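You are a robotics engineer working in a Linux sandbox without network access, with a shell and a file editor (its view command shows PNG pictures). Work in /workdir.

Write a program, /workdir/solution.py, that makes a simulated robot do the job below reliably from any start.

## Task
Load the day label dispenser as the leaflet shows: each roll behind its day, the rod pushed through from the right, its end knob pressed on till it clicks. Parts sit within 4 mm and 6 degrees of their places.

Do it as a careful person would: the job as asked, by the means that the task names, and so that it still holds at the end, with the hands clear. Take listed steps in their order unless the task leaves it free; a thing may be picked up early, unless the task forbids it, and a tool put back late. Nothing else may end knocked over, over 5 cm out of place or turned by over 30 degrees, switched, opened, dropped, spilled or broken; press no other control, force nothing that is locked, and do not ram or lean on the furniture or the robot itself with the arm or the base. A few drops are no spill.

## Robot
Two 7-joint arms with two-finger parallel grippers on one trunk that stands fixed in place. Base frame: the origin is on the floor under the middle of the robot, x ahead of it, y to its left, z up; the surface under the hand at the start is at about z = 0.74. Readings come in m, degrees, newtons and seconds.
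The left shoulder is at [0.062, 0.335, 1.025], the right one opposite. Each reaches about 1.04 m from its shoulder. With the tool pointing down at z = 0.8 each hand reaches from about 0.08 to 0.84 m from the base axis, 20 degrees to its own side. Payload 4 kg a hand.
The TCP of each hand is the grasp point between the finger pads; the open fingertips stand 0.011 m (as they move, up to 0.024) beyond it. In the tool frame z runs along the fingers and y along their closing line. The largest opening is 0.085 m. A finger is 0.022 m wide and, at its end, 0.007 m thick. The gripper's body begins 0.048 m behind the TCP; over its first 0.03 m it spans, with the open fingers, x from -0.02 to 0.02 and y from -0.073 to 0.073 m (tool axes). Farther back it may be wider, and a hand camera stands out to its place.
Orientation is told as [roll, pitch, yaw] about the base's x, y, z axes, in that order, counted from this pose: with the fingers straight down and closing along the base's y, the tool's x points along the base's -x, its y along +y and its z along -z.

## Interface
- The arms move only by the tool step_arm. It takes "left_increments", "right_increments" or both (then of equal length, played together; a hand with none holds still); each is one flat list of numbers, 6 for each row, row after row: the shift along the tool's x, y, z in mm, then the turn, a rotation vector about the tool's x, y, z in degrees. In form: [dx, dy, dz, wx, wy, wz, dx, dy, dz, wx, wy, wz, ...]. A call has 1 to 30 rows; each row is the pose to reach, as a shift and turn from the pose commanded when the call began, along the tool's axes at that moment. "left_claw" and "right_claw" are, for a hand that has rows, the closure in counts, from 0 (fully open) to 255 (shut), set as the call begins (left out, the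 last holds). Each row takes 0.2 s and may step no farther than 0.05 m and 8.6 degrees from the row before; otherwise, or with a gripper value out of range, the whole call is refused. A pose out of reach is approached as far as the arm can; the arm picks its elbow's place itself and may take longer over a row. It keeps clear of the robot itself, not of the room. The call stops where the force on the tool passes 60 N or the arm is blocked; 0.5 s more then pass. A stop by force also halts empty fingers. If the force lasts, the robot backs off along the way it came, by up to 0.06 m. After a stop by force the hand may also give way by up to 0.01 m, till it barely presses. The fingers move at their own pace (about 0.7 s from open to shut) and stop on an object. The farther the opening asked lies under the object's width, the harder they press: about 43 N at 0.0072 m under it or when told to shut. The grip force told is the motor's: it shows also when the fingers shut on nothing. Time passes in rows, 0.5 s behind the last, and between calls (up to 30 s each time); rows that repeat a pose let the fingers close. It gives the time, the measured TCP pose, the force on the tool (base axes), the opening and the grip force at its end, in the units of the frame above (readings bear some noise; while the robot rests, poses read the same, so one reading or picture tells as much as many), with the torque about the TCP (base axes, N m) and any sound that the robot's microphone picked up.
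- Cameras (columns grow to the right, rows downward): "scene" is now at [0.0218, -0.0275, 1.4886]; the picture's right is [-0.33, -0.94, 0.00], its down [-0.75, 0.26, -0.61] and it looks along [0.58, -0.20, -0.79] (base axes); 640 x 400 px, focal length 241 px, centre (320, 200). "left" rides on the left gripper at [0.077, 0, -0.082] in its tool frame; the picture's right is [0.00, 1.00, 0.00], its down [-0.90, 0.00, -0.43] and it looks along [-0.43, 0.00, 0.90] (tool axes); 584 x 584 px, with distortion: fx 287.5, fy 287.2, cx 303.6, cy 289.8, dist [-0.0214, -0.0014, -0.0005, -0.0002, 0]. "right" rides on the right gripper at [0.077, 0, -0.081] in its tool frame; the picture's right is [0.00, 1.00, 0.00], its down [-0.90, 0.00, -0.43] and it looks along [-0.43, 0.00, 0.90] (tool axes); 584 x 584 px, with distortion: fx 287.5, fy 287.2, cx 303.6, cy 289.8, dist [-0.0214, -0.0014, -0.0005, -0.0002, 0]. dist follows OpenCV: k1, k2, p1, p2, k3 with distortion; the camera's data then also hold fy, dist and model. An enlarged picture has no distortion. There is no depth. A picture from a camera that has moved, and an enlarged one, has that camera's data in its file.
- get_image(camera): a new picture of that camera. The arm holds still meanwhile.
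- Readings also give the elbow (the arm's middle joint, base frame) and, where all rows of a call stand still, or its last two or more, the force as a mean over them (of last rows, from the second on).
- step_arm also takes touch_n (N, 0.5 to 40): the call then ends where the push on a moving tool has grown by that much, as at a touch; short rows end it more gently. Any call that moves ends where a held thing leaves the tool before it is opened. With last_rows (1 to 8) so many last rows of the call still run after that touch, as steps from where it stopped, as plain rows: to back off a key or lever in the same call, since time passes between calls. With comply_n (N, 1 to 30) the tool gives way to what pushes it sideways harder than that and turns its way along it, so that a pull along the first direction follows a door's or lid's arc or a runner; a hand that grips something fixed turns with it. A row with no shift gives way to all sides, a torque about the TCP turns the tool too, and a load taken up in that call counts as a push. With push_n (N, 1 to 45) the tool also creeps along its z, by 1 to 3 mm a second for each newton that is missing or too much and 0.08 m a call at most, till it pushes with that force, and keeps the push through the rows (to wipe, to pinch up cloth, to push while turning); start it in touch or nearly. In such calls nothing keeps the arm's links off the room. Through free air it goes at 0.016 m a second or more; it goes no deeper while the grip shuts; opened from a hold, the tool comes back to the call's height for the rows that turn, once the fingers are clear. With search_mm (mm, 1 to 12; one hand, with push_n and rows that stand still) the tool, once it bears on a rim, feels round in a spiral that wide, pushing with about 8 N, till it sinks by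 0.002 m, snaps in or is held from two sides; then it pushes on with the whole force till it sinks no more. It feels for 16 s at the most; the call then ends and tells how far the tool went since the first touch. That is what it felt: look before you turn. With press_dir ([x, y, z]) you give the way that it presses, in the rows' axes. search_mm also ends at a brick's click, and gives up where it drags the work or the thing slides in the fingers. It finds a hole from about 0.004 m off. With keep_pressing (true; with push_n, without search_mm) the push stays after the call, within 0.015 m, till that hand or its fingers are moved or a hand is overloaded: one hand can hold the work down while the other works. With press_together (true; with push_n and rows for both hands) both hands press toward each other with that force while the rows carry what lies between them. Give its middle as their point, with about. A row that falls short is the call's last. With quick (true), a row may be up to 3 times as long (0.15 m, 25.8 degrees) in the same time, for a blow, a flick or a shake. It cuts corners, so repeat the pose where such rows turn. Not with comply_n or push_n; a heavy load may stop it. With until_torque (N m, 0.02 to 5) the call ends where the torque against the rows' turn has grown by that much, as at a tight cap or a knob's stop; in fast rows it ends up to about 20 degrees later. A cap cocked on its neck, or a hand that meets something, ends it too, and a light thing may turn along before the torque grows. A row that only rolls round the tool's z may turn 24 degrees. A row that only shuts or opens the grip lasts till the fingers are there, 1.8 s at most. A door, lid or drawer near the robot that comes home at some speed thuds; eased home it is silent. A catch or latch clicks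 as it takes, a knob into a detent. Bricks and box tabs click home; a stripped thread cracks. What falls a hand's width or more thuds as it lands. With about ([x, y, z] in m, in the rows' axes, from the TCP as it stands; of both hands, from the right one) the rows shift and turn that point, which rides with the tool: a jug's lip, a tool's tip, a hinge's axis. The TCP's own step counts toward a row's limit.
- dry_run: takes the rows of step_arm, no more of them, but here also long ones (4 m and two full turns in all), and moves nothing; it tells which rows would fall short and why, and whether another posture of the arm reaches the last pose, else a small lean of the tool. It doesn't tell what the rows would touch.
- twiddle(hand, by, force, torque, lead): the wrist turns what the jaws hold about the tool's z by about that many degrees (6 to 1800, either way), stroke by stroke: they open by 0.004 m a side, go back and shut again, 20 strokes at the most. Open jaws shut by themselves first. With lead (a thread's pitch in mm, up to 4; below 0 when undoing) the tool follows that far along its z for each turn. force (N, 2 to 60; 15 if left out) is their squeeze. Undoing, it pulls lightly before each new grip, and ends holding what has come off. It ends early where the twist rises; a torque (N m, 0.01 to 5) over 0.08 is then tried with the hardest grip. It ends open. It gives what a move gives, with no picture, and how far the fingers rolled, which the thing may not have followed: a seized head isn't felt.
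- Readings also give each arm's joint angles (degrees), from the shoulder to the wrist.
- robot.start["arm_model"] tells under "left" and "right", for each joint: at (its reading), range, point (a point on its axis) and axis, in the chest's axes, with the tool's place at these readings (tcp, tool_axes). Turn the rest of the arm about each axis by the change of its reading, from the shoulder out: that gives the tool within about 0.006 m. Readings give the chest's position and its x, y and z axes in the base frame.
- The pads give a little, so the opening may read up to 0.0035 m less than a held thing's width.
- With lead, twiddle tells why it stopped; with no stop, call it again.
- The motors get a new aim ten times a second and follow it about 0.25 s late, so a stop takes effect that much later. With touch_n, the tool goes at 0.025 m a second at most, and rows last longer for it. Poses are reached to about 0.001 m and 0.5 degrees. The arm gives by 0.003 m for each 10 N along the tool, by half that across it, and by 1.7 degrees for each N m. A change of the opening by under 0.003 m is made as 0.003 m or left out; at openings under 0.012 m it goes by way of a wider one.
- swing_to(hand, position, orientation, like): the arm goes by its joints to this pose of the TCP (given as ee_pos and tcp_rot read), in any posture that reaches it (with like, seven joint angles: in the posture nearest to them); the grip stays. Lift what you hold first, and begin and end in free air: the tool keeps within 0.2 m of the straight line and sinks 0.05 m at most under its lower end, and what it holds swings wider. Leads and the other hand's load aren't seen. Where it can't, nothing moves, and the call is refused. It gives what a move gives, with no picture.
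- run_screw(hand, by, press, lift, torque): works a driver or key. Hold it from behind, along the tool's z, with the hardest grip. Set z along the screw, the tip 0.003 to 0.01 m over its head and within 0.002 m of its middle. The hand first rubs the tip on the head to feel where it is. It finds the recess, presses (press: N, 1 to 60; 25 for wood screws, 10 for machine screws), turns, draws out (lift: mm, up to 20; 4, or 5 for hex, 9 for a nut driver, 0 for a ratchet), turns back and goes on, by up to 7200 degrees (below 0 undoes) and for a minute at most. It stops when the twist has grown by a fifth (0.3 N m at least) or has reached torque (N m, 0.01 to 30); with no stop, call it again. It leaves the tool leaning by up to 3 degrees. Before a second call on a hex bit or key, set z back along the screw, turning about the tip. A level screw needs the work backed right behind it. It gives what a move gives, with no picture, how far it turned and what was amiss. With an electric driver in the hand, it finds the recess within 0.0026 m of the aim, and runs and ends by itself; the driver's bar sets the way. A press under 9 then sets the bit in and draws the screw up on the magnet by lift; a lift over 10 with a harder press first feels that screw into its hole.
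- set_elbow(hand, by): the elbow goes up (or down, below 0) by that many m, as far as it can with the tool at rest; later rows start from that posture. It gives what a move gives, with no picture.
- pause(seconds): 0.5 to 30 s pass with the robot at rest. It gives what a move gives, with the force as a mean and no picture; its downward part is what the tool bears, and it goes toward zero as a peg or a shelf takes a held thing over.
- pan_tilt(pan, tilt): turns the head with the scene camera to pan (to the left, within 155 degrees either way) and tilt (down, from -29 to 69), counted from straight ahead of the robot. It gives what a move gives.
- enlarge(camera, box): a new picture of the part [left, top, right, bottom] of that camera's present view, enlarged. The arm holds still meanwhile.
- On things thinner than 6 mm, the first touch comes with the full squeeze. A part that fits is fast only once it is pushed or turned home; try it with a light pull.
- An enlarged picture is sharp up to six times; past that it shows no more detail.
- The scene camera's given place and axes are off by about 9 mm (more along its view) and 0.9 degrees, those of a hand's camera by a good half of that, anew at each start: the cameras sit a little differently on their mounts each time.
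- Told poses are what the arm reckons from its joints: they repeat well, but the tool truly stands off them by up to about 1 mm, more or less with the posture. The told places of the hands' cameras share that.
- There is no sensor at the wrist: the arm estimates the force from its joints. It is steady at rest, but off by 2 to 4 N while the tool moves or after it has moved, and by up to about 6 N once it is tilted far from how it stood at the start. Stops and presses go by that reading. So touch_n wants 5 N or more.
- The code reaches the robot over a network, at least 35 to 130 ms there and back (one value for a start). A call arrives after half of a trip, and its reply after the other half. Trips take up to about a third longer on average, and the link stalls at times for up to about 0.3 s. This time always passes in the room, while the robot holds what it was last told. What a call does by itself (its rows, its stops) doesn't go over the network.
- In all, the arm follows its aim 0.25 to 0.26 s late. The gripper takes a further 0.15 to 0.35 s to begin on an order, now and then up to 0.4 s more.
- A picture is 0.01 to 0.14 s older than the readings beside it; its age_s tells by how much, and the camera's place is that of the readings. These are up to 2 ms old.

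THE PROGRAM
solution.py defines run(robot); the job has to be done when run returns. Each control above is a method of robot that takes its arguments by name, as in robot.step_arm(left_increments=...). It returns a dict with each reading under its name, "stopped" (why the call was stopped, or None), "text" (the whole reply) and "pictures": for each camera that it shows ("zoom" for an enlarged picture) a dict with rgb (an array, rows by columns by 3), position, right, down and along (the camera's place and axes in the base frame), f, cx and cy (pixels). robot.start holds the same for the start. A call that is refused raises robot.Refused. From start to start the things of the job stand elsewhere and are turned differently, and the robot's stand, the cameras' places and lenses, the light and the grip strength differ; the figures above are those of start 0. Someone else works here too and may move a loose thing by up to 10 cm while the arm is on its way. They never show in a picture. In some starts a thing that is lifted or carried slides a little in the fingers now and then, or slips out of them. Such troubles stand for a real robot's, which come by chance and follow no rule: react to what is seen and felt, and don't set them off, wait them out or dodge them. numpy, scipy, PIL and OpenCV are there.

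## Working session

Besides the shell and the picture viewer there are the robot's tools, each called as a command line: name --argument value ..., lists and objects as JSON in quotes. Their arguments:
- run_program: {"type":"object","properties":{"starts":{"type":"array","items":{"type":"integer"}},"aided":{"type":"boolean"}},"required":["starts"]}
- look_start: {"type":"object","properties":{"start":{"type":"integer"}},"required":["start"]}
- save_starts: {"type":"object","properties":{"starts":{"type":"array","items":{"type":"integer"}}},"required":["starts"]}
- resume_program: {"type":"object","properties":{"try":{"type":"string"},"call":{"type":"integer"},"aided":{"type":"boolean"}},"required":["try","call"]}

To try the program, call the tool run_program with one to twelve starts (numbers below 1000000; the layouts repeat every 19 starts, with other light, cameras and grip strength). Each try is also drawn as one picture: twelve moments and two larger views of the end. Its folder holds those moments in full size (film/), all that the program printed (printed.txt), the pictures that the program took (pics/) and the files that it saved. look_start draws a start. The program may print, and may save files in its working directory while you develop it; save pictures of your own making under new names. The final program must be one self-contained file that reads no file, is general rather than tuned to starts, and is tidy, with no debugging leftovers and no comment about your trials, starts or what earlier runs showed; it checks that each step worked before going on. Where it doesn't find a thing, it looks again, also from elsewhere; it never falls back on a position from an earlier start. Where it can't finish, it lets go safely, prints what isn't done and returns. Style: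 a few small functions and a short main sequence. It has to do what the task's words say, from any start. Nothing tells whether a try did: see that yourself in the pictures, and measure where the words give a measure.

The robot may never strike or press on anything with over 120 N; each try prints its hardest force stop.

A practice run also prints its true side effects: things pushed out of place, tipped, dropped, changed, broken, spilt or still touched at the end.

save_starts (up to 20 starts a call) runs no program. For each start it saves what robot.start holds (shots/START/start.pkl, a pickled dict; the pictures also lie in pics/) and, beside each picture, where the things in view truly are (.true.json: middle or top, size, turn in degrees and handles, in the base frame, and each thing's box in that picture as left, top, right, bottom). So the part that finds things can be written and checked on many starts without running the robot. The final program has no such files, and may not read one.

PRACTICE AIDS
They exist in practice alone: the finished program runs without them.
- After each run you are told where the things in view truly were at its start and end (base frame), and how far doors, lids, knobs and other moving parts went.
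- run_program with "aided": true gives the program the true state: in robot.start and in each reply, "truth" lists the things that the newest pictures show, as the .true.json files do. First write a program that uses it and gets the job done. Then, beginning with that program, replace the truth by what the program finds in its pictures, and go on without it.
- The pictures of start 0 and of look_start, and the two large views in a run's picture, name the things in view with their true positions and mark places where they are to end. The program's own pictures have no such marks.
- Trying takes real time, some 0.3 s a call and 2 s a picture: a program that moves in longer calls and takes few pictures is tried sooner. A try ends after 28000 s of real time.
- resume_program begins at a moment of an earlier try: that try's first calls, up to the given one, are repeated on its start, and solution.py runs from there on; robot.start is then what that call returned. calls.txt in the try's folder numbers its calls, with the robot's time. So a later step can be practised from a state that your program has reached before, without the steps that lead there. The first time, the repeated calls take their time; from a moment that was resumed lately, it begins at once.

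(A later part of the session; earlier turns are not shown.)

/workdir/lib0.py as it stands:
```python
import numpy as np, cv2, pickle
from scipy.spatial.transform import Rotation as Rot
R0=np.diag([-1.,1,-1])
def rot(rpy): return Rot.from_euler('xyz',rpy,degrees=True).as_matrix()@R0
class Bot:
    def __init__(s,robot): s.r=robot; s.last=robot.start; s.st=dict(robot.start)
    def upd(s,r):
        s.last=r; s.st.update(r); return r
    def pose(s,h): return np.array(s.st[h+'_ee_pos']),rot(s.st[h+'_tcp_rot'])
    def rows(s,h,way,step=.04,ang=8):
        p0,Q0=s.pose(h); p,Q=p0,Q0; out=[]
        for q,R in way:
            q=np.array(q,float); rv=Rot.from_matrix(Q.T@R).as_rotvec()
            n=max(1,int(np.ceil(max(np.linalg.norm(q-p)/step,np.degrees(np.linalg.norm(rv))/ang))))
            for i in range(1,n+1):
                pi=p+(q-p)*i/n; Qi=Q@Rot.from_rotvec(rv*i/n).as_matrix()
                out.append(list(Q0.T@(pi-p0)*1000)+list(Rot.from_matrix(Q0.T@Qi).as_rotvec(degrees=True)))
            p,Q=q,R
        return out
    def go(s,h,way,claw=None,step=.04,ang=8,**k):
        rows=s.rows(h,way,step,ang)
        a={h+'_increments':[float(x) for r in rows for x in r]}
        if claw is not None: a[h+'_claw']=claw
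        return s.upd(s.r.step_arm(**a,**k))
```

View /tmp/a.png

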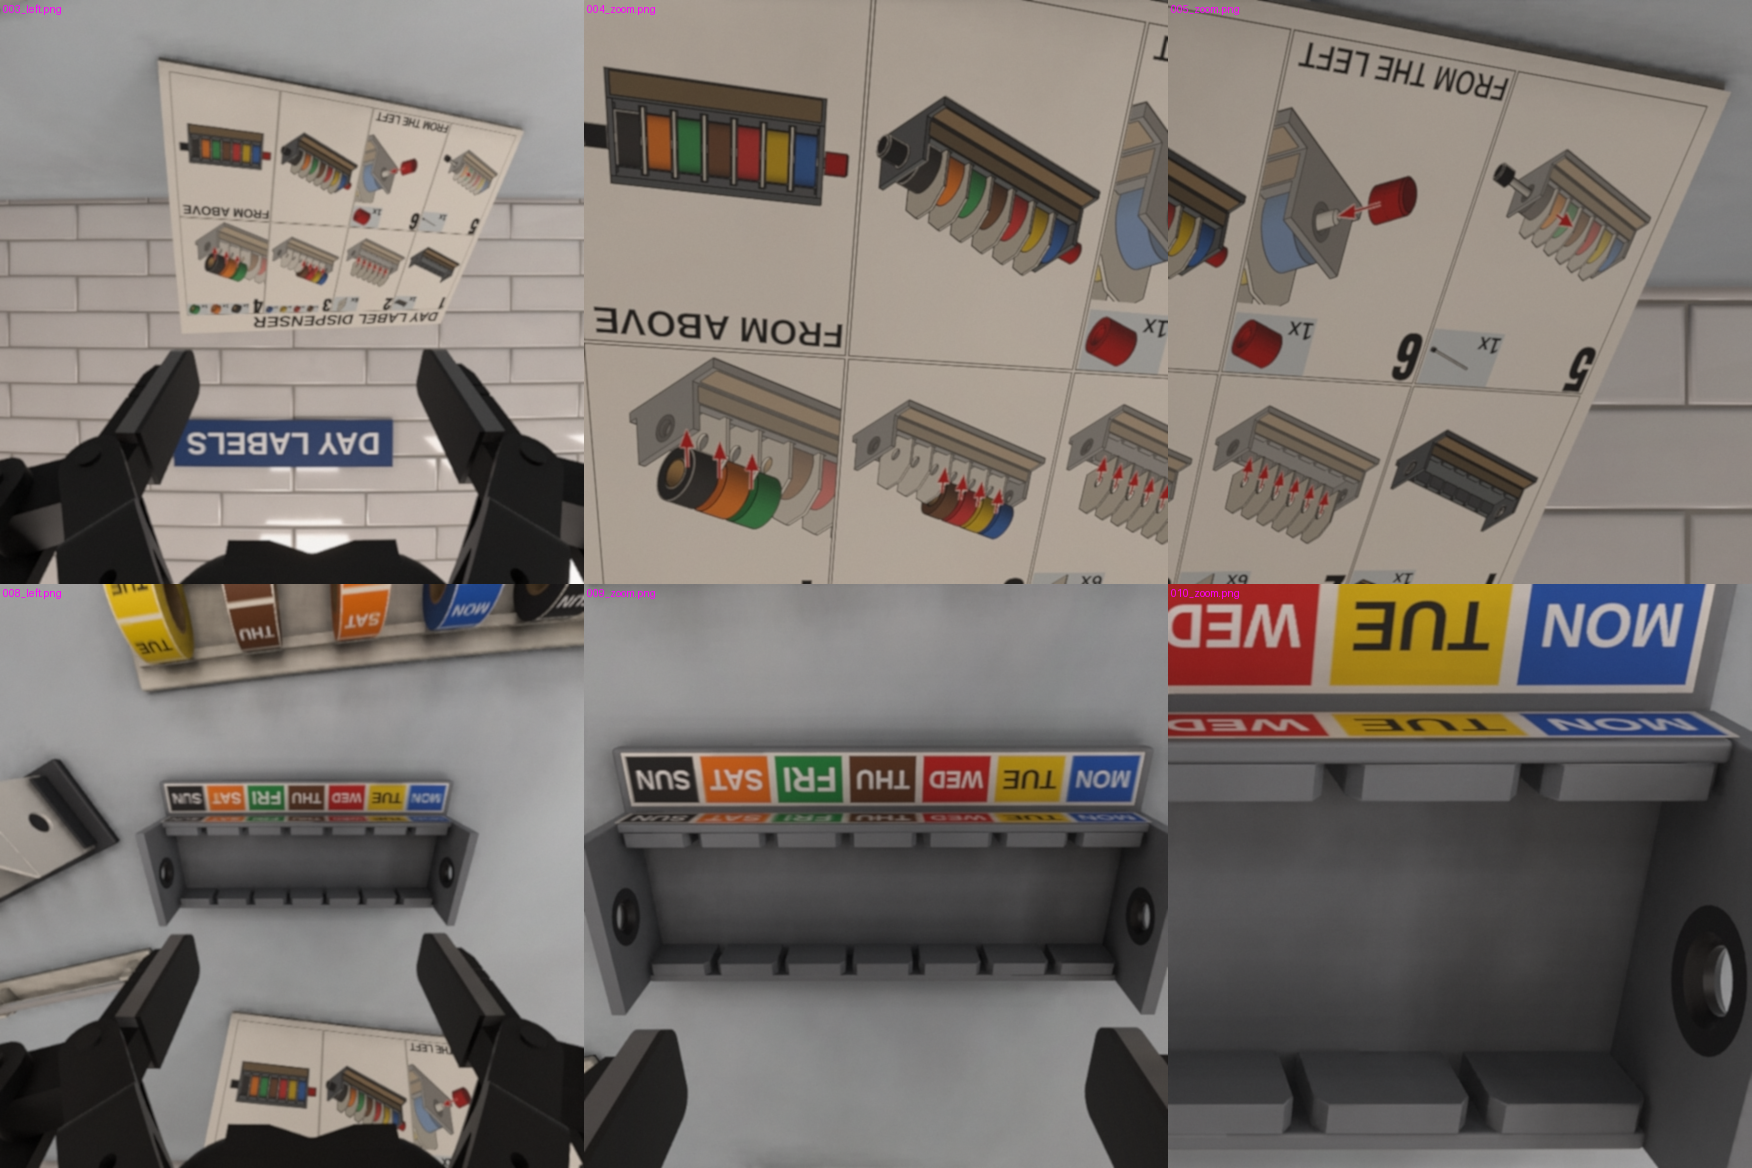

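View /tmp/b.png

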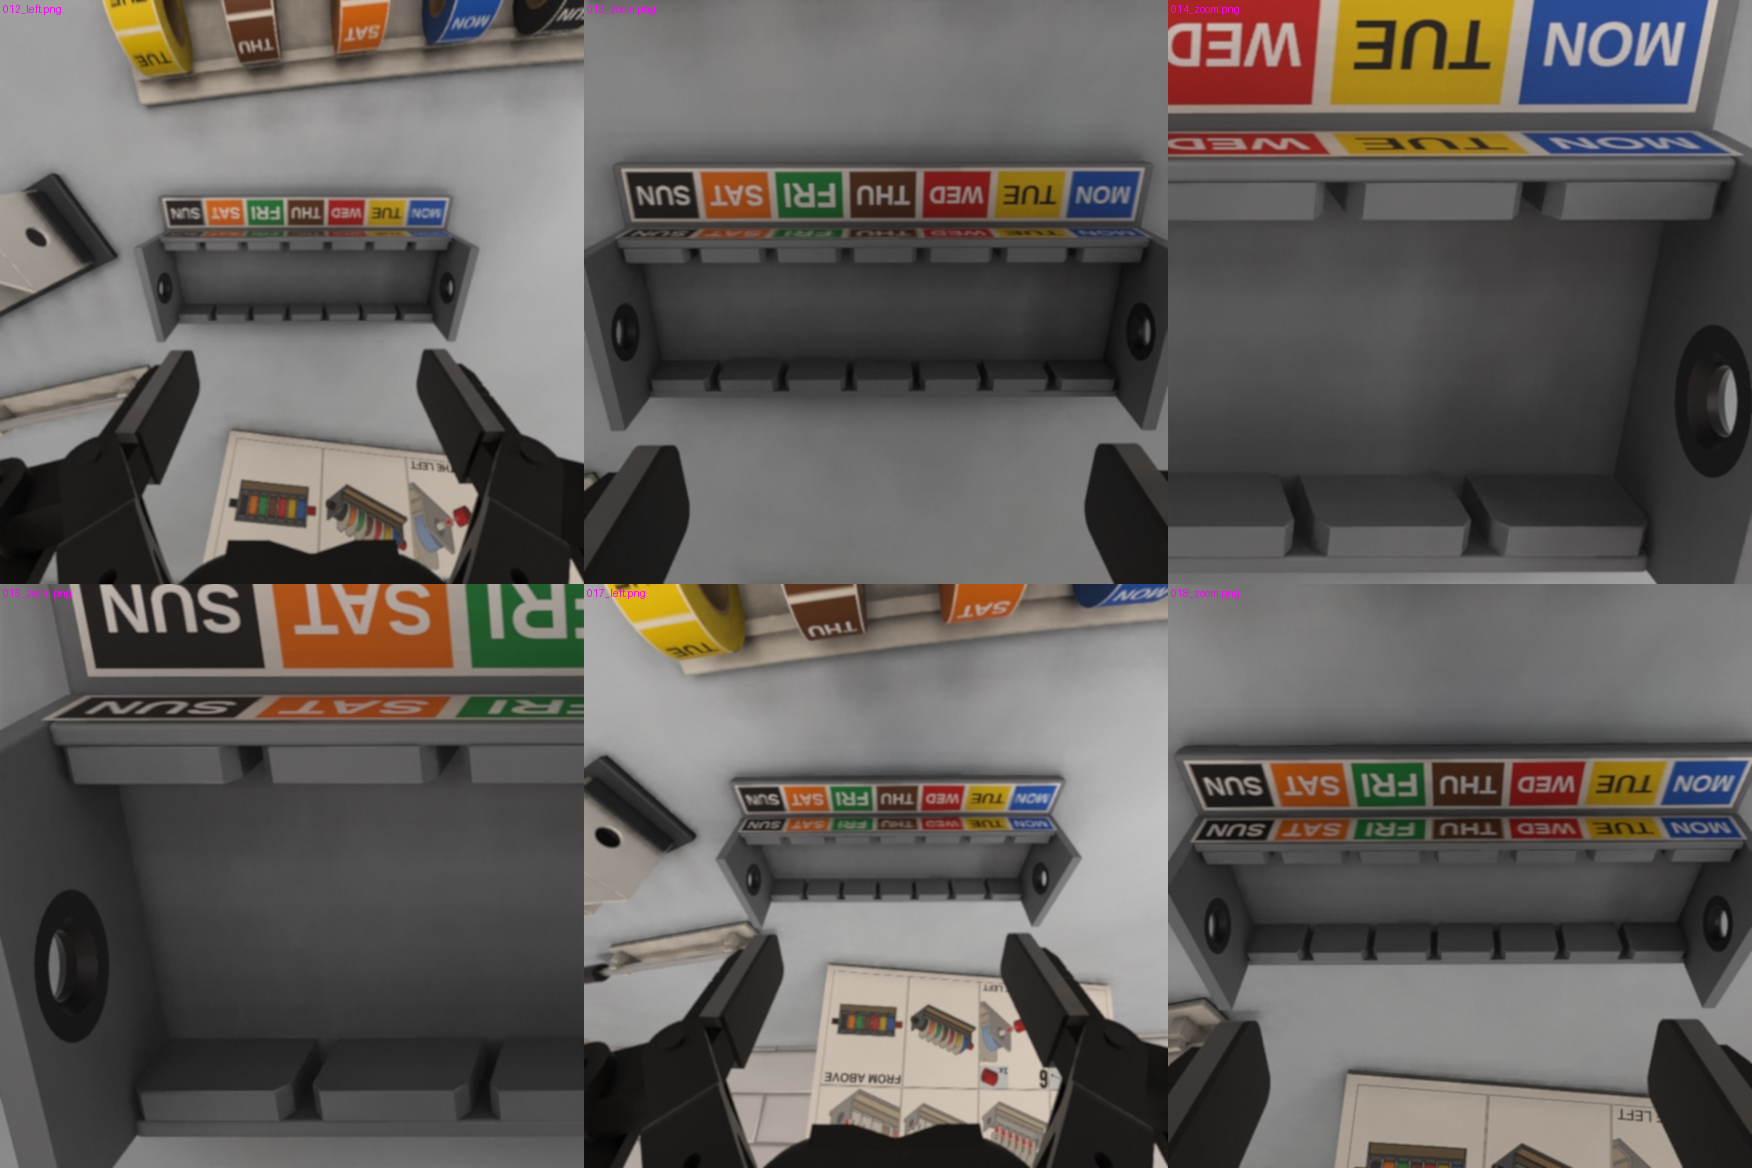

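View /tmp/c.png

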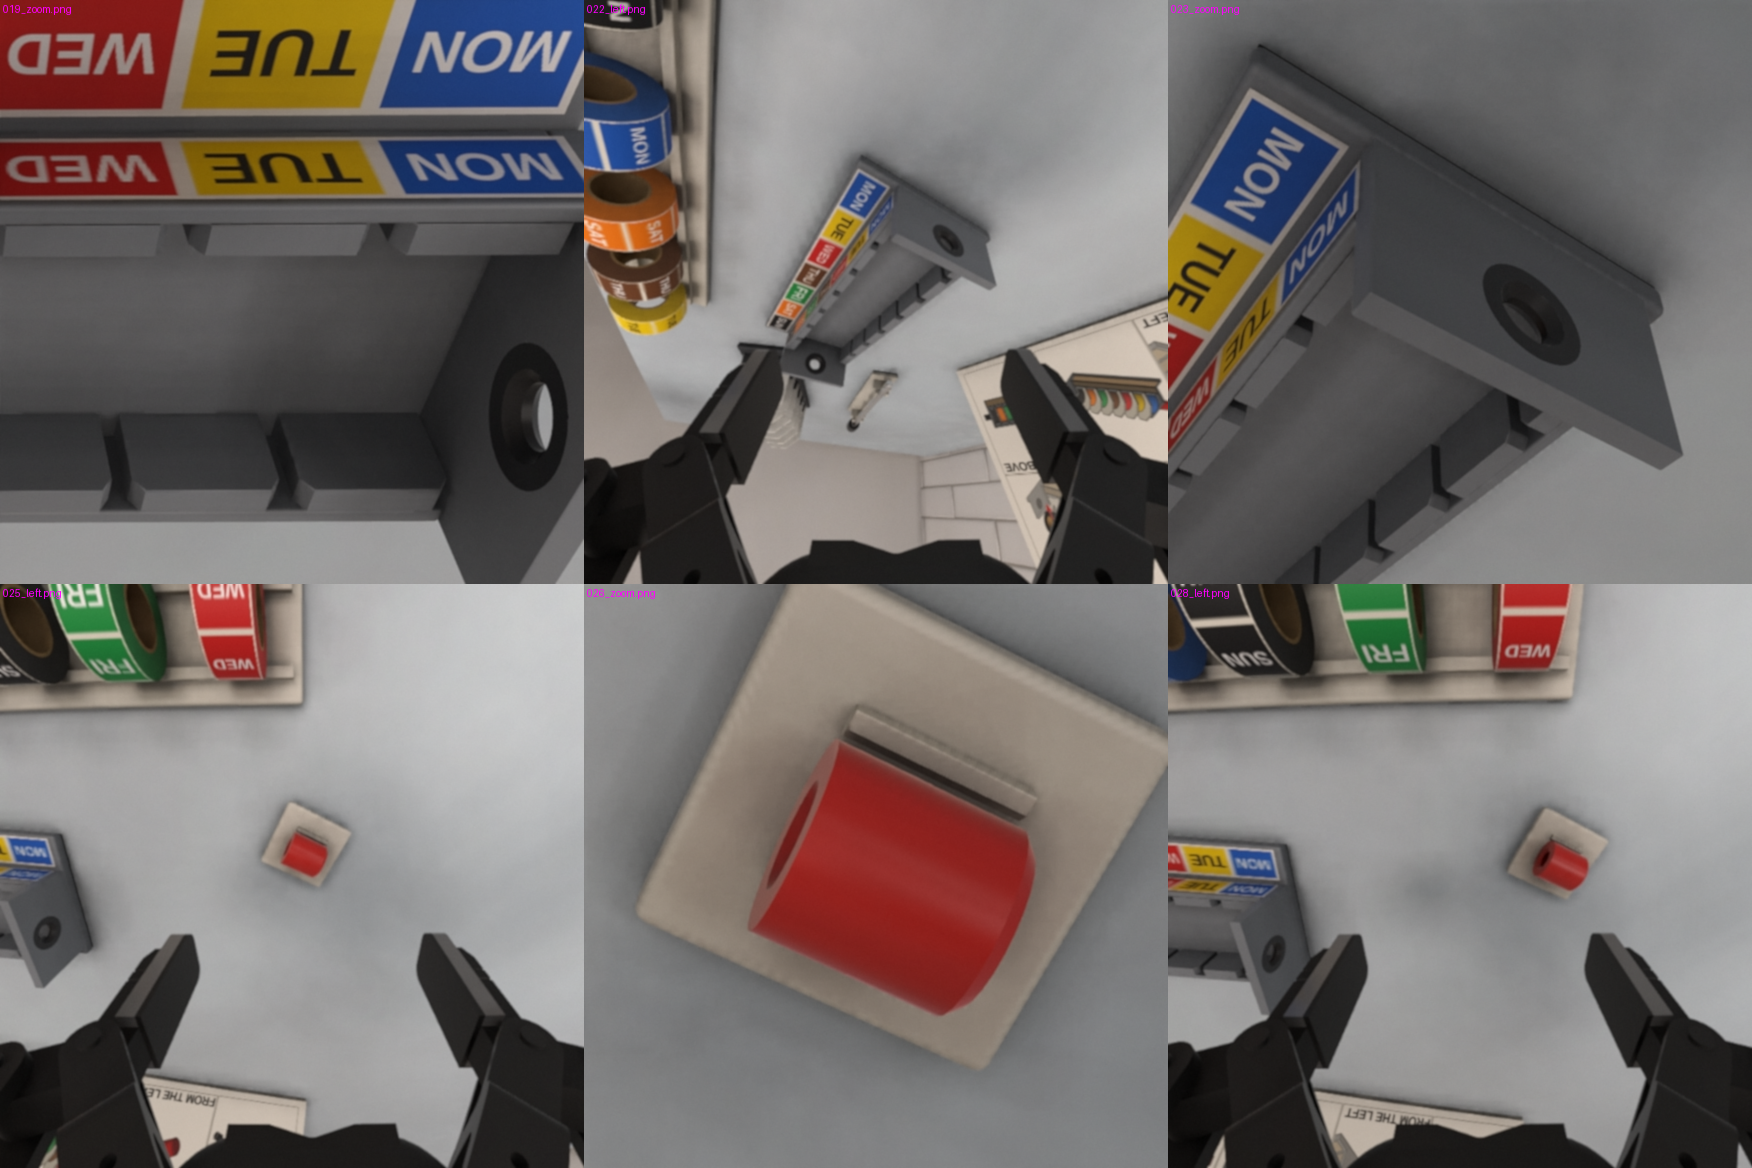

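View /tmp/d.png

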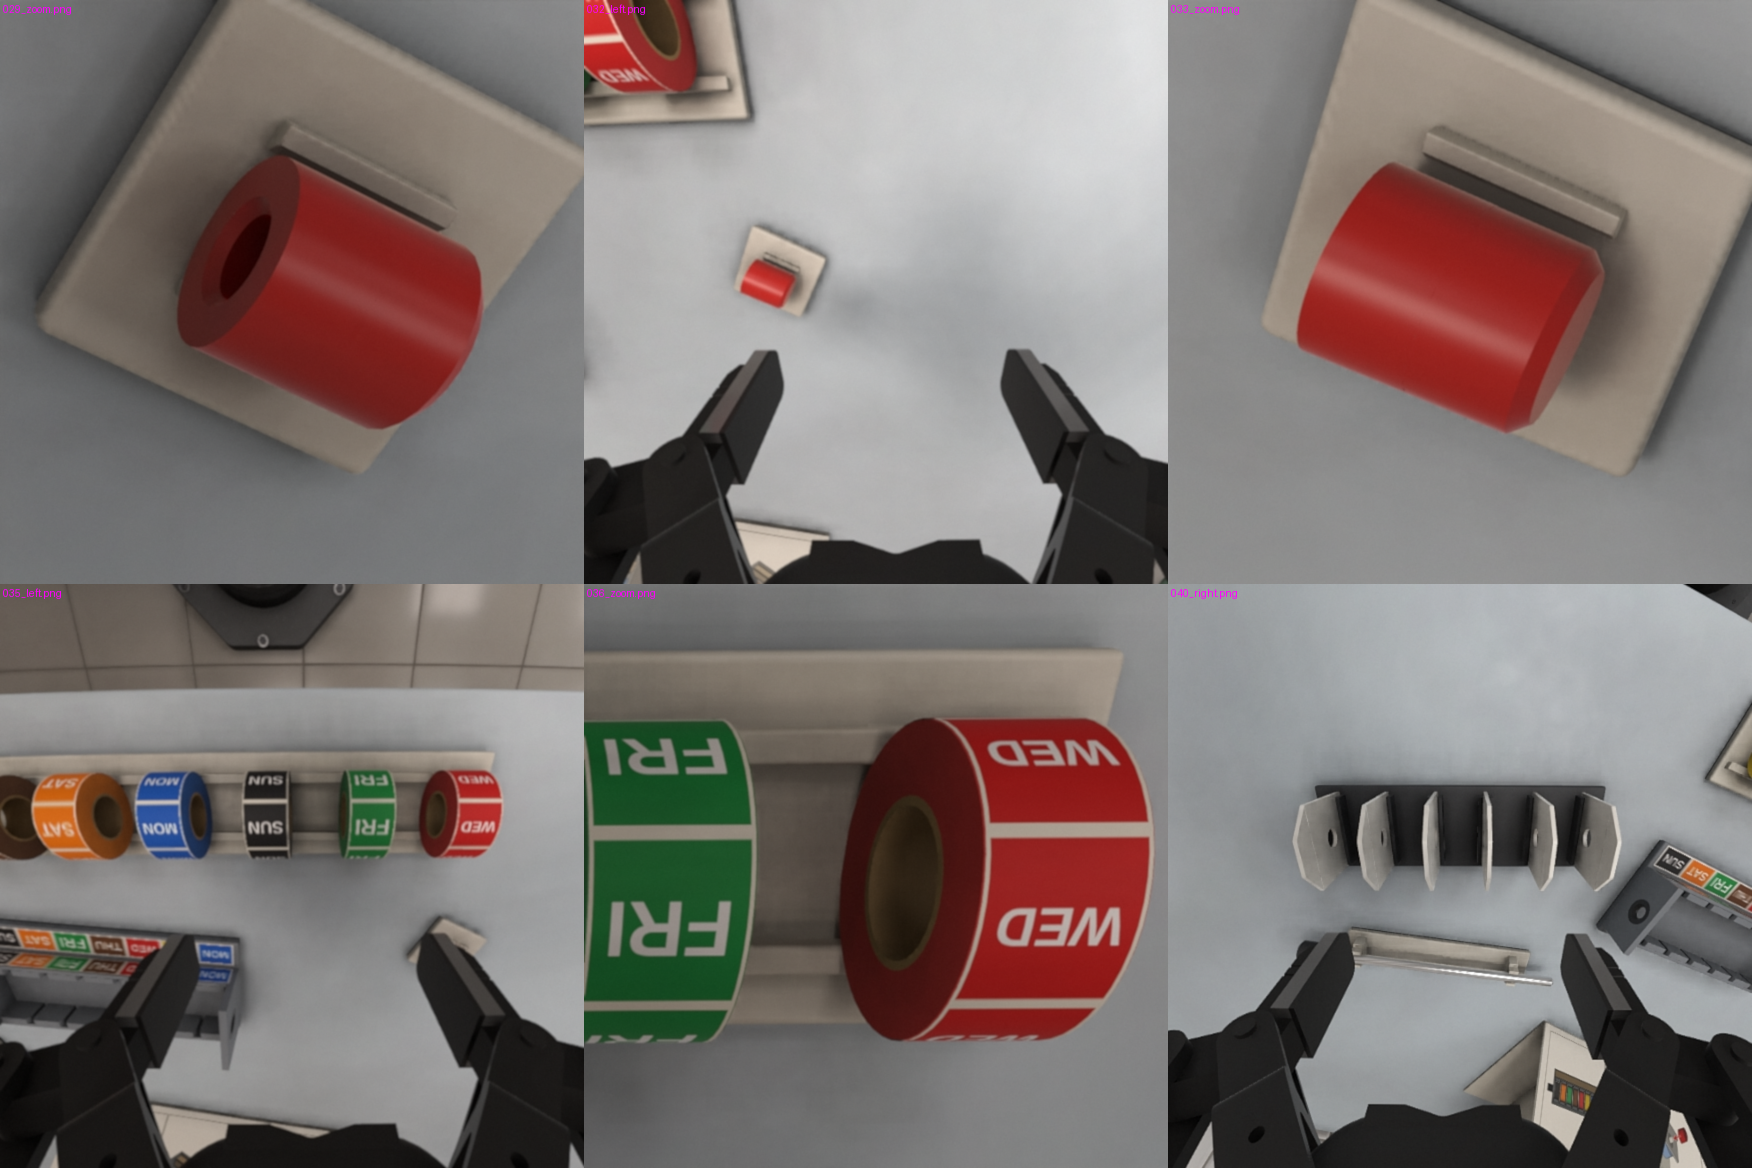

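View /tmp/e.png

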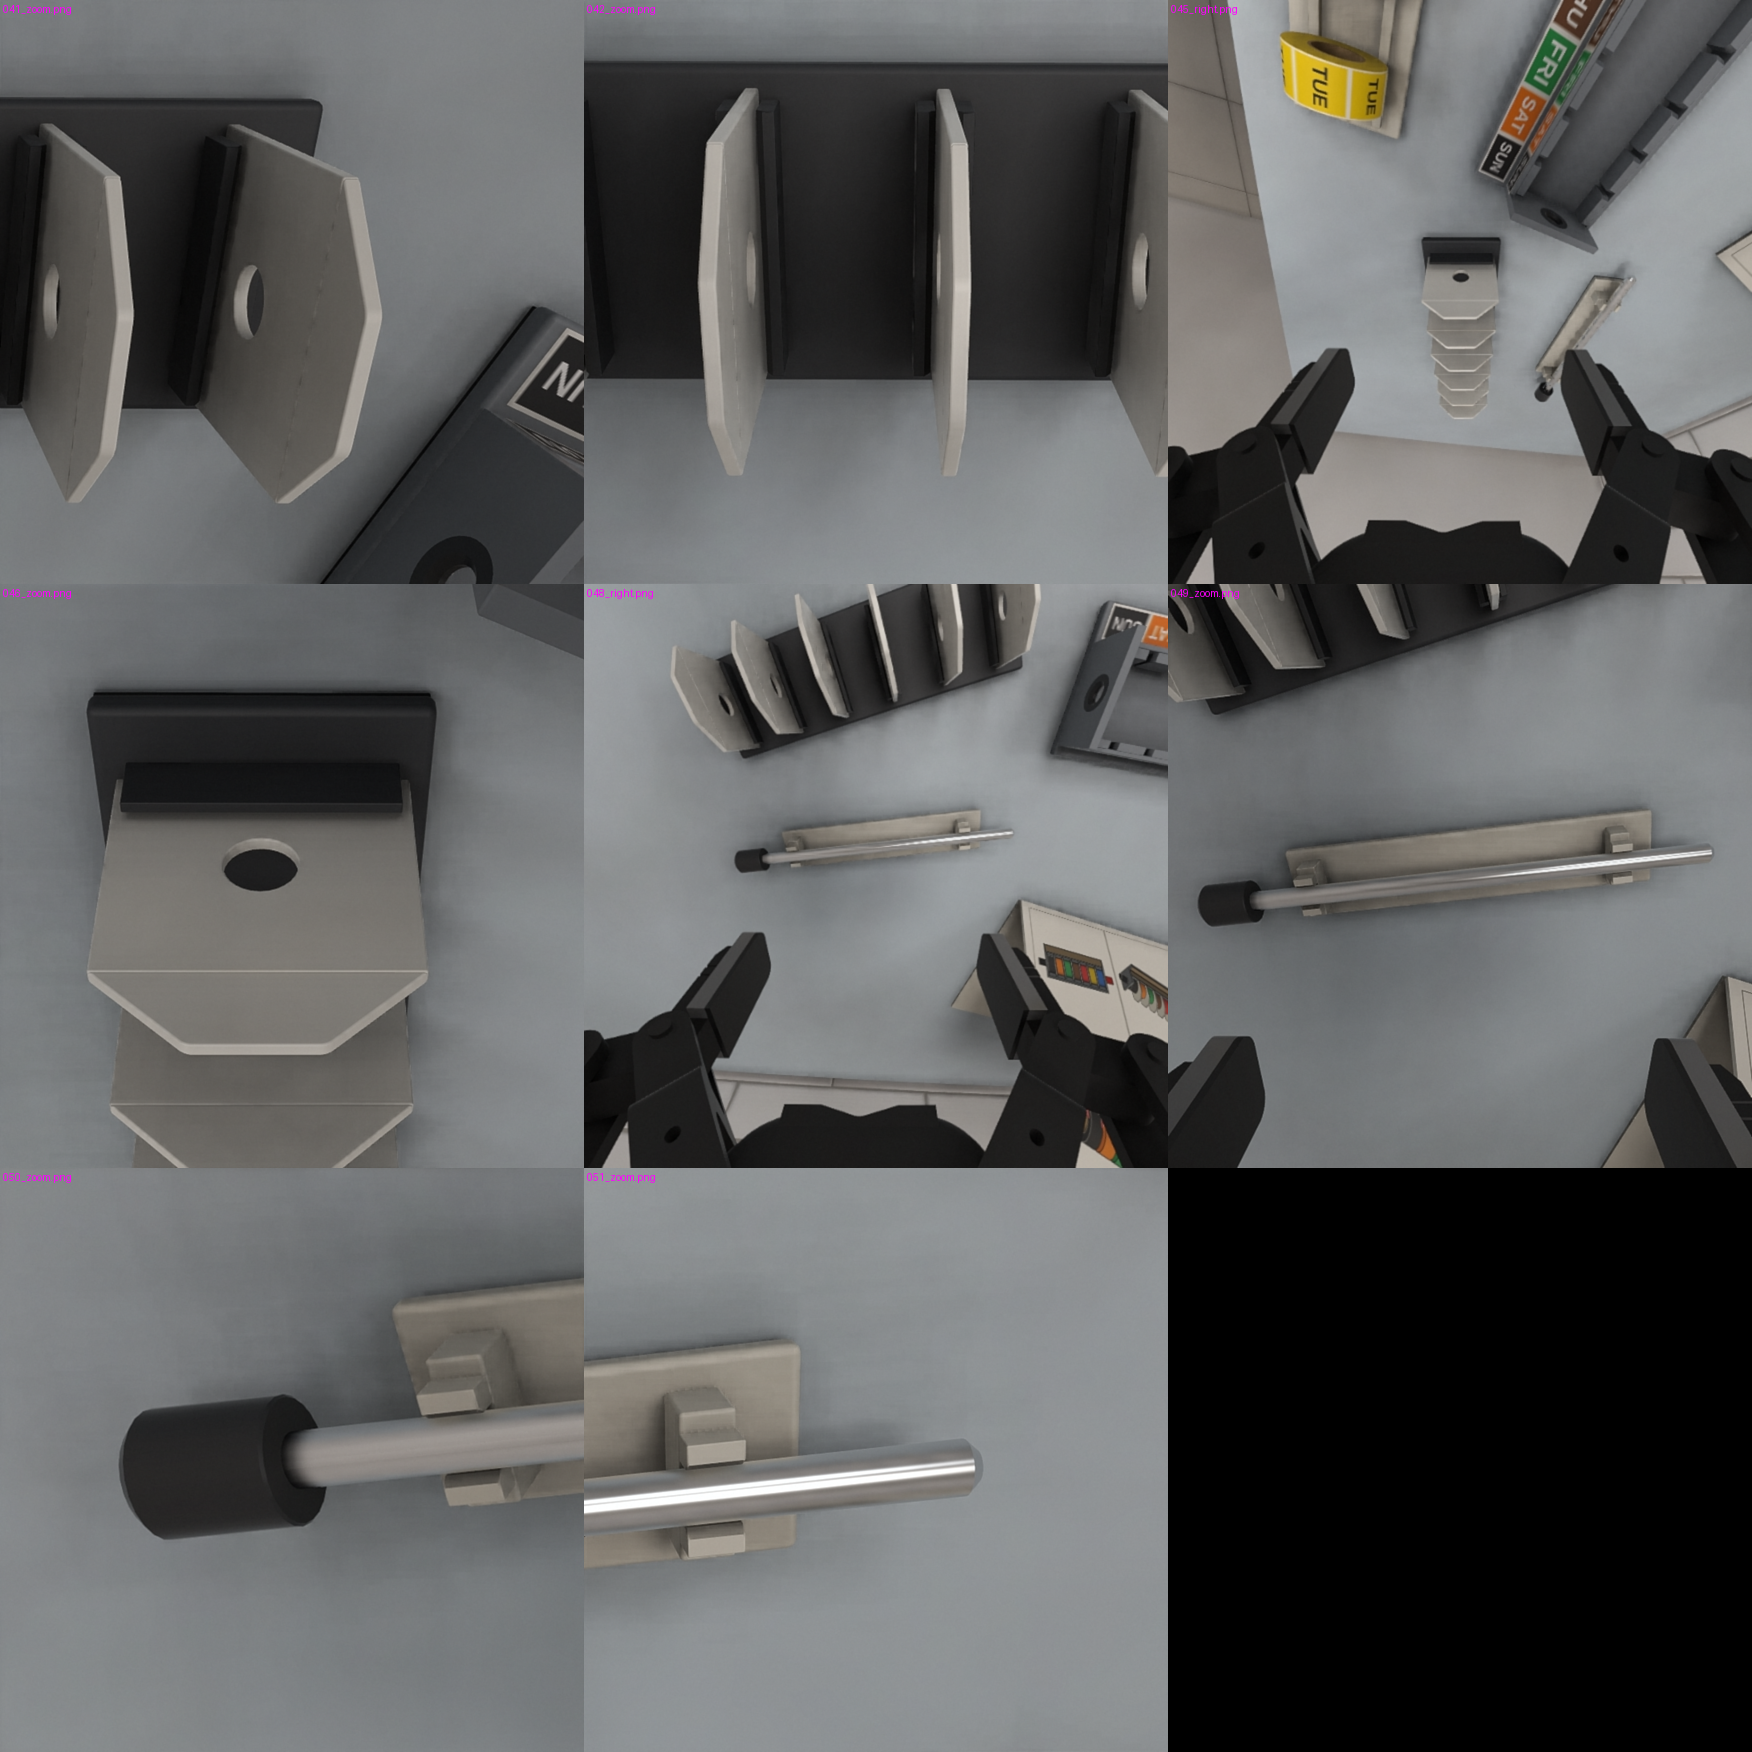

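```bash
cd /workdir; cat > t.py <<'E'
def run(robot):
    b=Bot(robot)
    def zoom(c,P,half):
        p=b.last_pic[c]
        d=np.array(P)-p['position']; z=d@p['along']; u=p['cx']+p['f']*(d@p['right'])/z; v=p['cy']+p['f']*(d@p['down'])/z
        h=max(half*p['f']/z,30)
        try: robot.enlarge(camera=c,box=[int(max(0,u-h)),int(max(0,v-h)),int(min(583,u+h)),int(min(583,v+h))])
        except robot.Refused as e: print(e)
    b.last_pic={}
    def pic(c): b.last_pic[c]=robot.get_image(camera=c)['pictures'][c]
    def view(h,P,rpy,d,half=None):
        R=rot(rpy); al=R@np.array([-.33,0,.944]); cam=np.array(P)-d*al; p=cam-R@np.array([.077,0,-.082])
        r=b.go(h,[(p,R)]); 
        if r['stopped']: print(r['stopped'])
        pic(h)
        if half: zoom(h,P,half)
    b.go('right',[([.45,-.45,1.05],rot([0,0,0]))])
    D=[.62,-.072,.75]
    for rpy in [[0,0,-5],[0,-20,-5],[0,20,-5],[0,0,-50],[0,0,-95],[0,-20,-95],[0,0,40],[20,0,-5],[-25,0,-5]]:
        view('left',D,rpy,.24,.13)
    view('left',[.617,.224,.76],[0,0,-27],.2,.04)
    view('left',[.617,.224,.76],[0,-30,-27],.2,.04)
    view('left',[.617,.224,.76],[0,-25,-100],.2,.04)
    view('left',[.617,.224,.76],[30,0,-27],.2,.04)
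    view('left',[.489,.191,.77],[0,0,0],.2,.06)
    view('left',[.489,.191,.77],[0,-30,0],.2,.06)
    view('left',[.489,.191,.77],[0,-30,-90],.2,.06)
    b.go('left',[([.50,.3,1.0],rot([0,0,0]))])
    for rpy in [[0,0,-5],[0,-20,-5],[0,20,-5],[0,0,40],[0,0,85],[0,-25,85],[0,0,-50],[25,0,-5],[-20,0,-5]]:
        view('right',D,rpy,.24,.13)
    V=[.602,-.265,.78]
    for rpy in [[0,0,19],[0,-25,19],[0,-20,-71],[0,-10,80]]:
        view('right',V,rpy,.24,.06)
    for V in ([.801,-.445,.76],[.767,-.25,.76]):
      for rpy in [[0,0,10],[0,-30,10],[0,-25,90]]:
        view('right',V,rpy,.23,.055)
E
cat lib0.py t.py > solution.py
```

```text
(no output)
```

run_program --starts '[4]'

```text
start 4: the program ran to its end; ended at 88 s after 107 calls; force stops 0; side effects: none; picture: runs/004_start4/film.png
truly, at the start (base frame, m): label dispenser middle [0.649, -0.075, 0.768], turned -95.0 degrees; roll divider middle [0.602, -0.265, 0.786], turned -71.0 degrees; roll divider middle [0.616, -0.305, 0.786], turned -71.0 degrees; roll divider middle [0.63, -0.344, 0.786], turned -71.0 degrees; roll divider middle [0.643, -0.384, 0.786], turned -71.0 degrees; roll divider middle [0.657, -0.424, 0.786], turned -71.0 degrees; roll divider middle [0.671, -0.463, 0.786], turned -71.0 degrees; monday label roll middle [0.49, 0.023, 0.773], turned -88.0 degrees; tuesday label roll middle [0.491, -0.145, 0.773], turned -88.0 degrees; wednesday label roll middle [0.489, 0.191, 0.773], turned -89.0 degrees; thursday label roll middle [0.49, -0.089, 0.773], turned -89.0 degrees; friday label roll middle [0.489, 0.135, 0.773], turned -88.0 degrees; saturday label roll middle [0.49, -0.033, 0.773], turned -88.0 degrees; sunday label roll middle [0.49, 0.079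, 0.773], turned -89.0 degrees; dispenser rod middle [0.784, -0.349, 0.767], turned -170.0 degrees; end knob middle [0.617, 0.224, 0.76], turned -27.0 degrees
truly, at the end (base frame, m): label dispenser middle [0.649, -0.075, 0.768], turned -95.0 degrees; roll divider middle [0.602, -0.265, 0.786], turned -71.0 degrees; roll divider middle [0.616, -0.305, 0.786], turned -71.0 degrees; roll divider middle [0.63, -0.344, 0.786], turned -71.0 degrees; roll divider middle [0.643, -0.384, 0.786], turned -71.0 degrees; roll divider middle [0.657, -0.424, 0.786], turned -71.0 degrees; roll divider middle [0.671, -0.463, 0.786], turned -71.0 degrees; monday label roll middle [0.49, 0.023, 0.773], turned -88.0 degrees; tuesday label roll middle [0.491, -0.145, 0.773], turned -88.0 degrees; wednesday label roll middle [0.489, 0.191, 0.773], turned -89.0 degrees; thursday label roll middle [0.49, -0.089, 0.773], turned -89.0 degrees; friday label roll middle [0.489, 0.135, 0.773], turned -88.0 degrees; saturday label roll middle [0.49, -0.033, 0.773], turned -88.0 degrees; sunday label roll middle [0.49, 0.079, 0.773], turned -89.0 degrees; dispenser rod middle [0.784, -0.349, 0.767], turned -170.0 degrees; end knob middle [0.617, 0.224, 0.76], turned -27.0 degrees
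```

```bash
cd /workdir; cat > dv.py <<'E'
import numpy as np, cv2, json, glob, os
from PIL import Image
from scipy.spatial.transform import Rotation as Rot
from scipy.optimize import least_squares
from scipy.ndimage import map_coordinates
def load(f):
    f=f.replace('.png','').replace('.json','')
    d=json.load(open(f+'.json')); d={k:(np.array(v) if isinstance(v,list) else v) for k,v in d.items()}
    d['rgb']=np.array(Image.open(f+'.png').convert('RGB')); d['name']=os.path.basename(f); return d
def loadrun(run):
    out=[];cam=None
    for f in sorted(glob.glob(run+'/pics/*.png')):
        p=load(f); k=p['name'].split('_')[1]
        if k!='zoom': cam=k
        p['cam']=cam; out.append(p)
    return out
def campose(p,c=None):
    A=np.stack([p['right'],p['down'],p['along']],1); u,_,vt=np.linalg.svd(A); A=u@vt; o=p['position']
    if c is not None: o=o+A@c[:3]; A=A@Rot.from_rotvec(c[3:6]).as_matrix()
    return o,A
def proj(p,X,c=None):
    o,A=campose(p,c); q=(np.asarray(X)-o)@A; x=q[...,0]/q[...,2]; y=q[...,1]/q[...,2]
    if 'dist' in p:
        k1,k2,p1,p2,k3=p['dist']; r=x*x+y*y; s=1+r*(k1+r*(k2+r*k3))
        x,y=x*s+2*p1*x*y+p2*(r+2*x*x), y*s+p1*(r+2*y*y)+2*p2*x*y
    return np.stack([p['cx']-.5+p['f']*x,p['cy']-.5+p.get('fy',p['f'])*y],-1)
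def ray(p,uv,c=None):
    o,A=campose(p,c); K=np.array([[p['f'],0,p['cx']-.5],[0,p.get('fy',p['f']),p['cy']-.5],[0,0,1]])
    n=cv2.undistortPoints(np.array(uv,float).reshape(-1,1,2),K,p.get('dist',np.zeros(5)).astype(float)).reshape(-1,2)
    d=np.c_[n,np.ones(len(n))]@A.T; return o,d/np.linalg.norm(d,axis=1)[:,None]
def Rz(a): return Rot.from_euler('z',a).as_matrix()
def plane_img(p,o,ex,ey,xr,yr,res,c=None):
    xs=np.arange(xr[0],xr[1],res); ys=np.arange(yr[0],yr[1],res)
    X=np.asarray(o)+xs[None,:,None]*np.asarray(ex)+ys[:,None,None]*np.asarray(ey)
    uv=proj(p,X,c).astype(np.float32); return cv2.remap(p['rgb'],uv[...,0],uv[...,1],cv2.INTER_CUBIC)
E
cat > m1.py <<'E'
from dv import *
P=loadrun('runs/004_start4')
print([(p['name'],p['cam']) for p in P if 'zoom' in p['name']])
p=[p for p in P if 'zoom' in p['name']][0]
print({k:v for k,v in p.items() if k!='rgb'})
R=Rz(np.radians(-5)); 
im=plane_img(p,[.649,-.075,.746],-R[:,1],-R[:,0],(-.13,.13),(-.06,.07),.0002)
Image.fromarray(im).save('/tmp/a.png')
E
python m1.py
```

```text
[('004_zoom', 'left'), ('008_zoom', 'left'), ('011_zoom', 'left'), ('015_zoom', 'left'), ('018_zoom', 'left'), ('021_zoom', 'left'), ('025_zoom', 'left'), ('028_zoom', 'left'), ('031_zoom', 'left'), ('035_zoom', 'left'), ('038_zoom', 'left'), ('041_zoom', 'left'), ('045_zoom', 'left'), ('048_zoom', 'left'), ('051_zoom', 'left'), ('055_zoom', 'left'), ('060_zoom', 'right'), ('063_zoom', 'right'), ('066_zoom', 'right'), ('070_zoom', 'right'), ('073_zoom', 'right'), ('076_zoom', 'right'), ('080_zoom', 'right'), ('083_zoom', 'right'), ('086_zoom', 'right'), ('090_zoom', 'right'), ('093_zoom', 'right'), ('097_zoom', 'right'), ('100_zoom', 'right'), ('104_zoom', 'right'), ('107_zoom', 'right'), ('110_zoom', 'right'), ('114_zoom', 'right'), ('117_zoom',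 'right'), ('120_zoom', 'right')]
{'position': array([ 0.5413, -0.065 ,  0.9757]), 'right': array([0.0873, 0.9962, 0.0012]), 'down': array([ 0.8986, -0.0792,  0.4316]), 'along': array([ 0.4301, -0.0365, -0.902 ]), 'f': 526.2, 'cx': 292.9, 'cy': 353.4, 'age_s': 0.029, 'name': '004_zoom', 'cam': 'left'}
```

View /tmp/a.png

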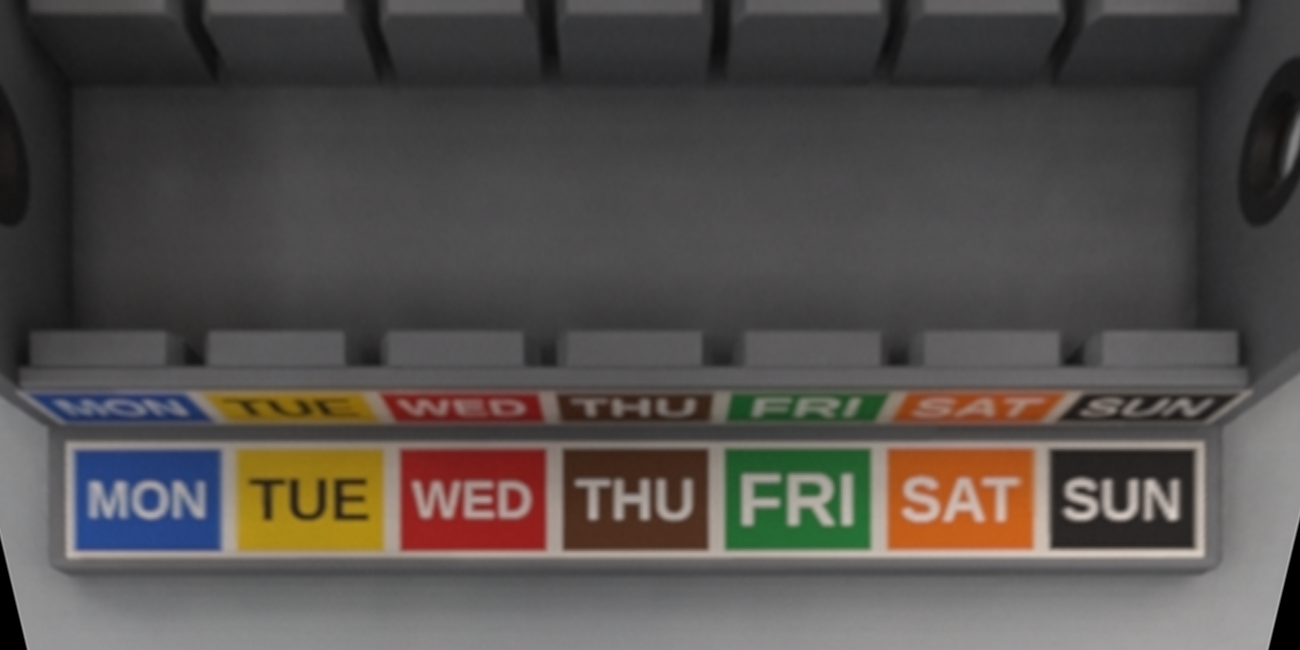

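```bash
cd /workdir; cat > m2.py <<'E'
from dv import *
import pickle
P=loadrun('runs/004_start4')
Z={p['name'][:3]:p for p in P if 'zoom' in p['name']}
L=[Z[k] for k in ['004','008','011','015','018','021','025','028','031']]
Rr=[Z[k] for k in ['060','063','066','070','073','076','080','083','086']]
def strip(pitch,w,h):
    X=[];N=[]
    for i in range(7):
        yc=(3-i)*pitch
        for s in (-1,1):
            for t in np.linspace(-.4,.4,5):
                X.append([s*h/2,yc+t*w,0]);N.append([s,0,0])
                X.append([t*h,yc+s*w/2,0]);N.append([0,s,0])
    return np.array(X),np.array(N,float)
def world(x,k=0):
    X,N=strip(*x[4:7]); R=Rz(x[3]); return X@R.T+x[:3],N@R.T
def search(p,X,N,c,reach):
    g=p.setdefault('g',cv2.GaussianBlur(p['rgb'].min(2).astype(np.float32),(0,0),.7))
    uv=proj(p,X,c); T=np.cross(N,[0,0,1.]); t=proj(p,X+1e-4*T,c)-uv; n=np.c_[t[:,1],-t[:,0]]; n/=np.linalg.norm(n,axis=1)[:,None]
    d=proj(p,X+1e-4*N,c)-uv; n*=np.sign((n*d).sum(1))[:,None]
    s=np.arange(-reach,reach+.01,.25); q=uv[:,None]+s[None,:,None]*n[:,None]
    v=map_coordinates(g,[q[...,1],q[...,0]],order=3,mode='nearest'); gr=np.gradient(v,axis=1); k=gr[:,1:-1].argmax(1)+1; i=np.arange(len(k))
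    a,b,cc=gr[i,k-1],gr[i,k],gr[i,k+1]; off=np.clip(.5*(a-cc)/(a-2*b+cc-1e-9),-1,1)
    ok=(b>2)&(uv.min(1)>5)&(uv.max(1)<578)
    return uv+(s[k]+.25*off)[:,None]*n,n,ok
# initial: per-view colour blobs
def blobs(p):
    hsv=cv2.cvtColor(p['rgb'],cv2.COLOR_RGB2HSV); out={}
    for i,(lo,hi) in {0:(100,120),1:(20,32),4:(55,85)}.items():
        m=((hsv[...,0]>=lo)&(hsv[...,0]<=hi)&(hsv[...,1]>120)).astype(np.uint8)
        n,lab,st,ce=cv2.connectedComponentsWithStats(m)
        exp=proj(p,np.array([.611,-.072,.75])+Rz(-.087)@[0,(3-i)*.032,0])
        js=[j for j in range(1,n) if st[j,4]>300]
        if js: out[i]=ce[min(js,key=lambda j:np.linalg.norm(ce[j]-exp)-.01*st[j,4])]
    return out
res={}
for name,V in (('left',L),('right',Rr)):
    B=[blobs(p) for p in V]
    x=np.array([.611,-.072,.748,-.087,.032,.0288,.02,0,0,0,0,0,0])
    def r0(y):
        o=[]
        for p,b in zip(V,B):
            for i,uv in b.items(): o+=list(proj(p,y[:3]+Rz(y[3])@[0,(3-i)*y[4],0],y[7:])-uv)
        return np.r_[o,(y-x)*100]
    x=least_squares(r0,x,loss='soft_l1').x
    for reach in (5,3,2,2):
        X,N=world(x); M=[search(p,X,N,x[7:],reach) for p in V]
        def r(y):
            X,N=world(y); return np.concatenate([((proj(p,X,y[7:])-m)*n).sum(1)[ok] for p,(m,n,ok) in zip(V,M)])
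        s=least_squares(r,x,loss='soft_l1',f_scale=.5,x_scale=1e-3); x=s.x
    print(name,np.round(x[:3],4),np.degrees(x[3]),np.round(x[4:10]*1000,2),np.round(np.degrees(x[10:]),3),'rms',np.sqrt((s.fun**2).mean()),len(s.fun))
    X,N=world(x)
    for p,(m,n,ok) in zip(V,M):
        e=((proj(p,X,x[7:])-m)*n).sum(1)[ok]; sh=np.linalg.lstsq(n[ok],e,rcond=None)[0]; print('   ',p['name'],ok.sum(),np.round(sh,2),np.round((e-n[ok]@sh).std(),2))
    res[name]=x
pickle.dump(res,open('cal4.pkl','wb'))
E
python m2.py
```

```text
left [ 0.6085 -0.0703  0.7509] -5.362543666382604 [29.74 26.56 18.29 -0.84 -0.62 15.66] [ 0.36  -0.269  0.338] rms 0.2983934822028917 1260
    004_zoom 140 [-0.08  0.02] 0.18
    008_zoom 140 [ 0.65 -0.1 ] 0.21
    011_zoom 140 [-0.11 -0.13] 0.3
    015_zoom 140 [0.3  0.03] 0.11
    018_zoom 140 [0.05 0.06] 0.16
    021_zoom 140 [-0.55 -0.07] 0.12
    025_zoom 140 [-0.14 -0.02] 0.14
    028_zoom 140 [ 0.04 -0.17] 0.13
    031_zoom 140 [-0.03  0.38] 0.14
right [ 0.6077 -0.0705  0.7503] -5.142311392963079 [31.23 28.11 19.5   4.85 -0.34 -1.19] [ 0.297  0.275 -0.451] rms 0.22867303136094 1260
    060_zoom 140 [ 0.12 -0.36] 0.18
    063_zoom 140 [-0.21  0.06] 0.2
    066_zoom 140 [-0.2  -0.04] 0.17
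    070_zoom 140 [-0.02  0.04] 0.09
    073_zoom 140 [ 0.12 -0.16] 0.08
    076_zoom 140 [-0.05  0.13] 0.1
    080_zoom 140 [ 0.07 -0.02] 0.17
    083_zoom 140 [ 0.05 -0.11] 0.11
    086_zoom 140 [0.14 0.47] 0.14
```

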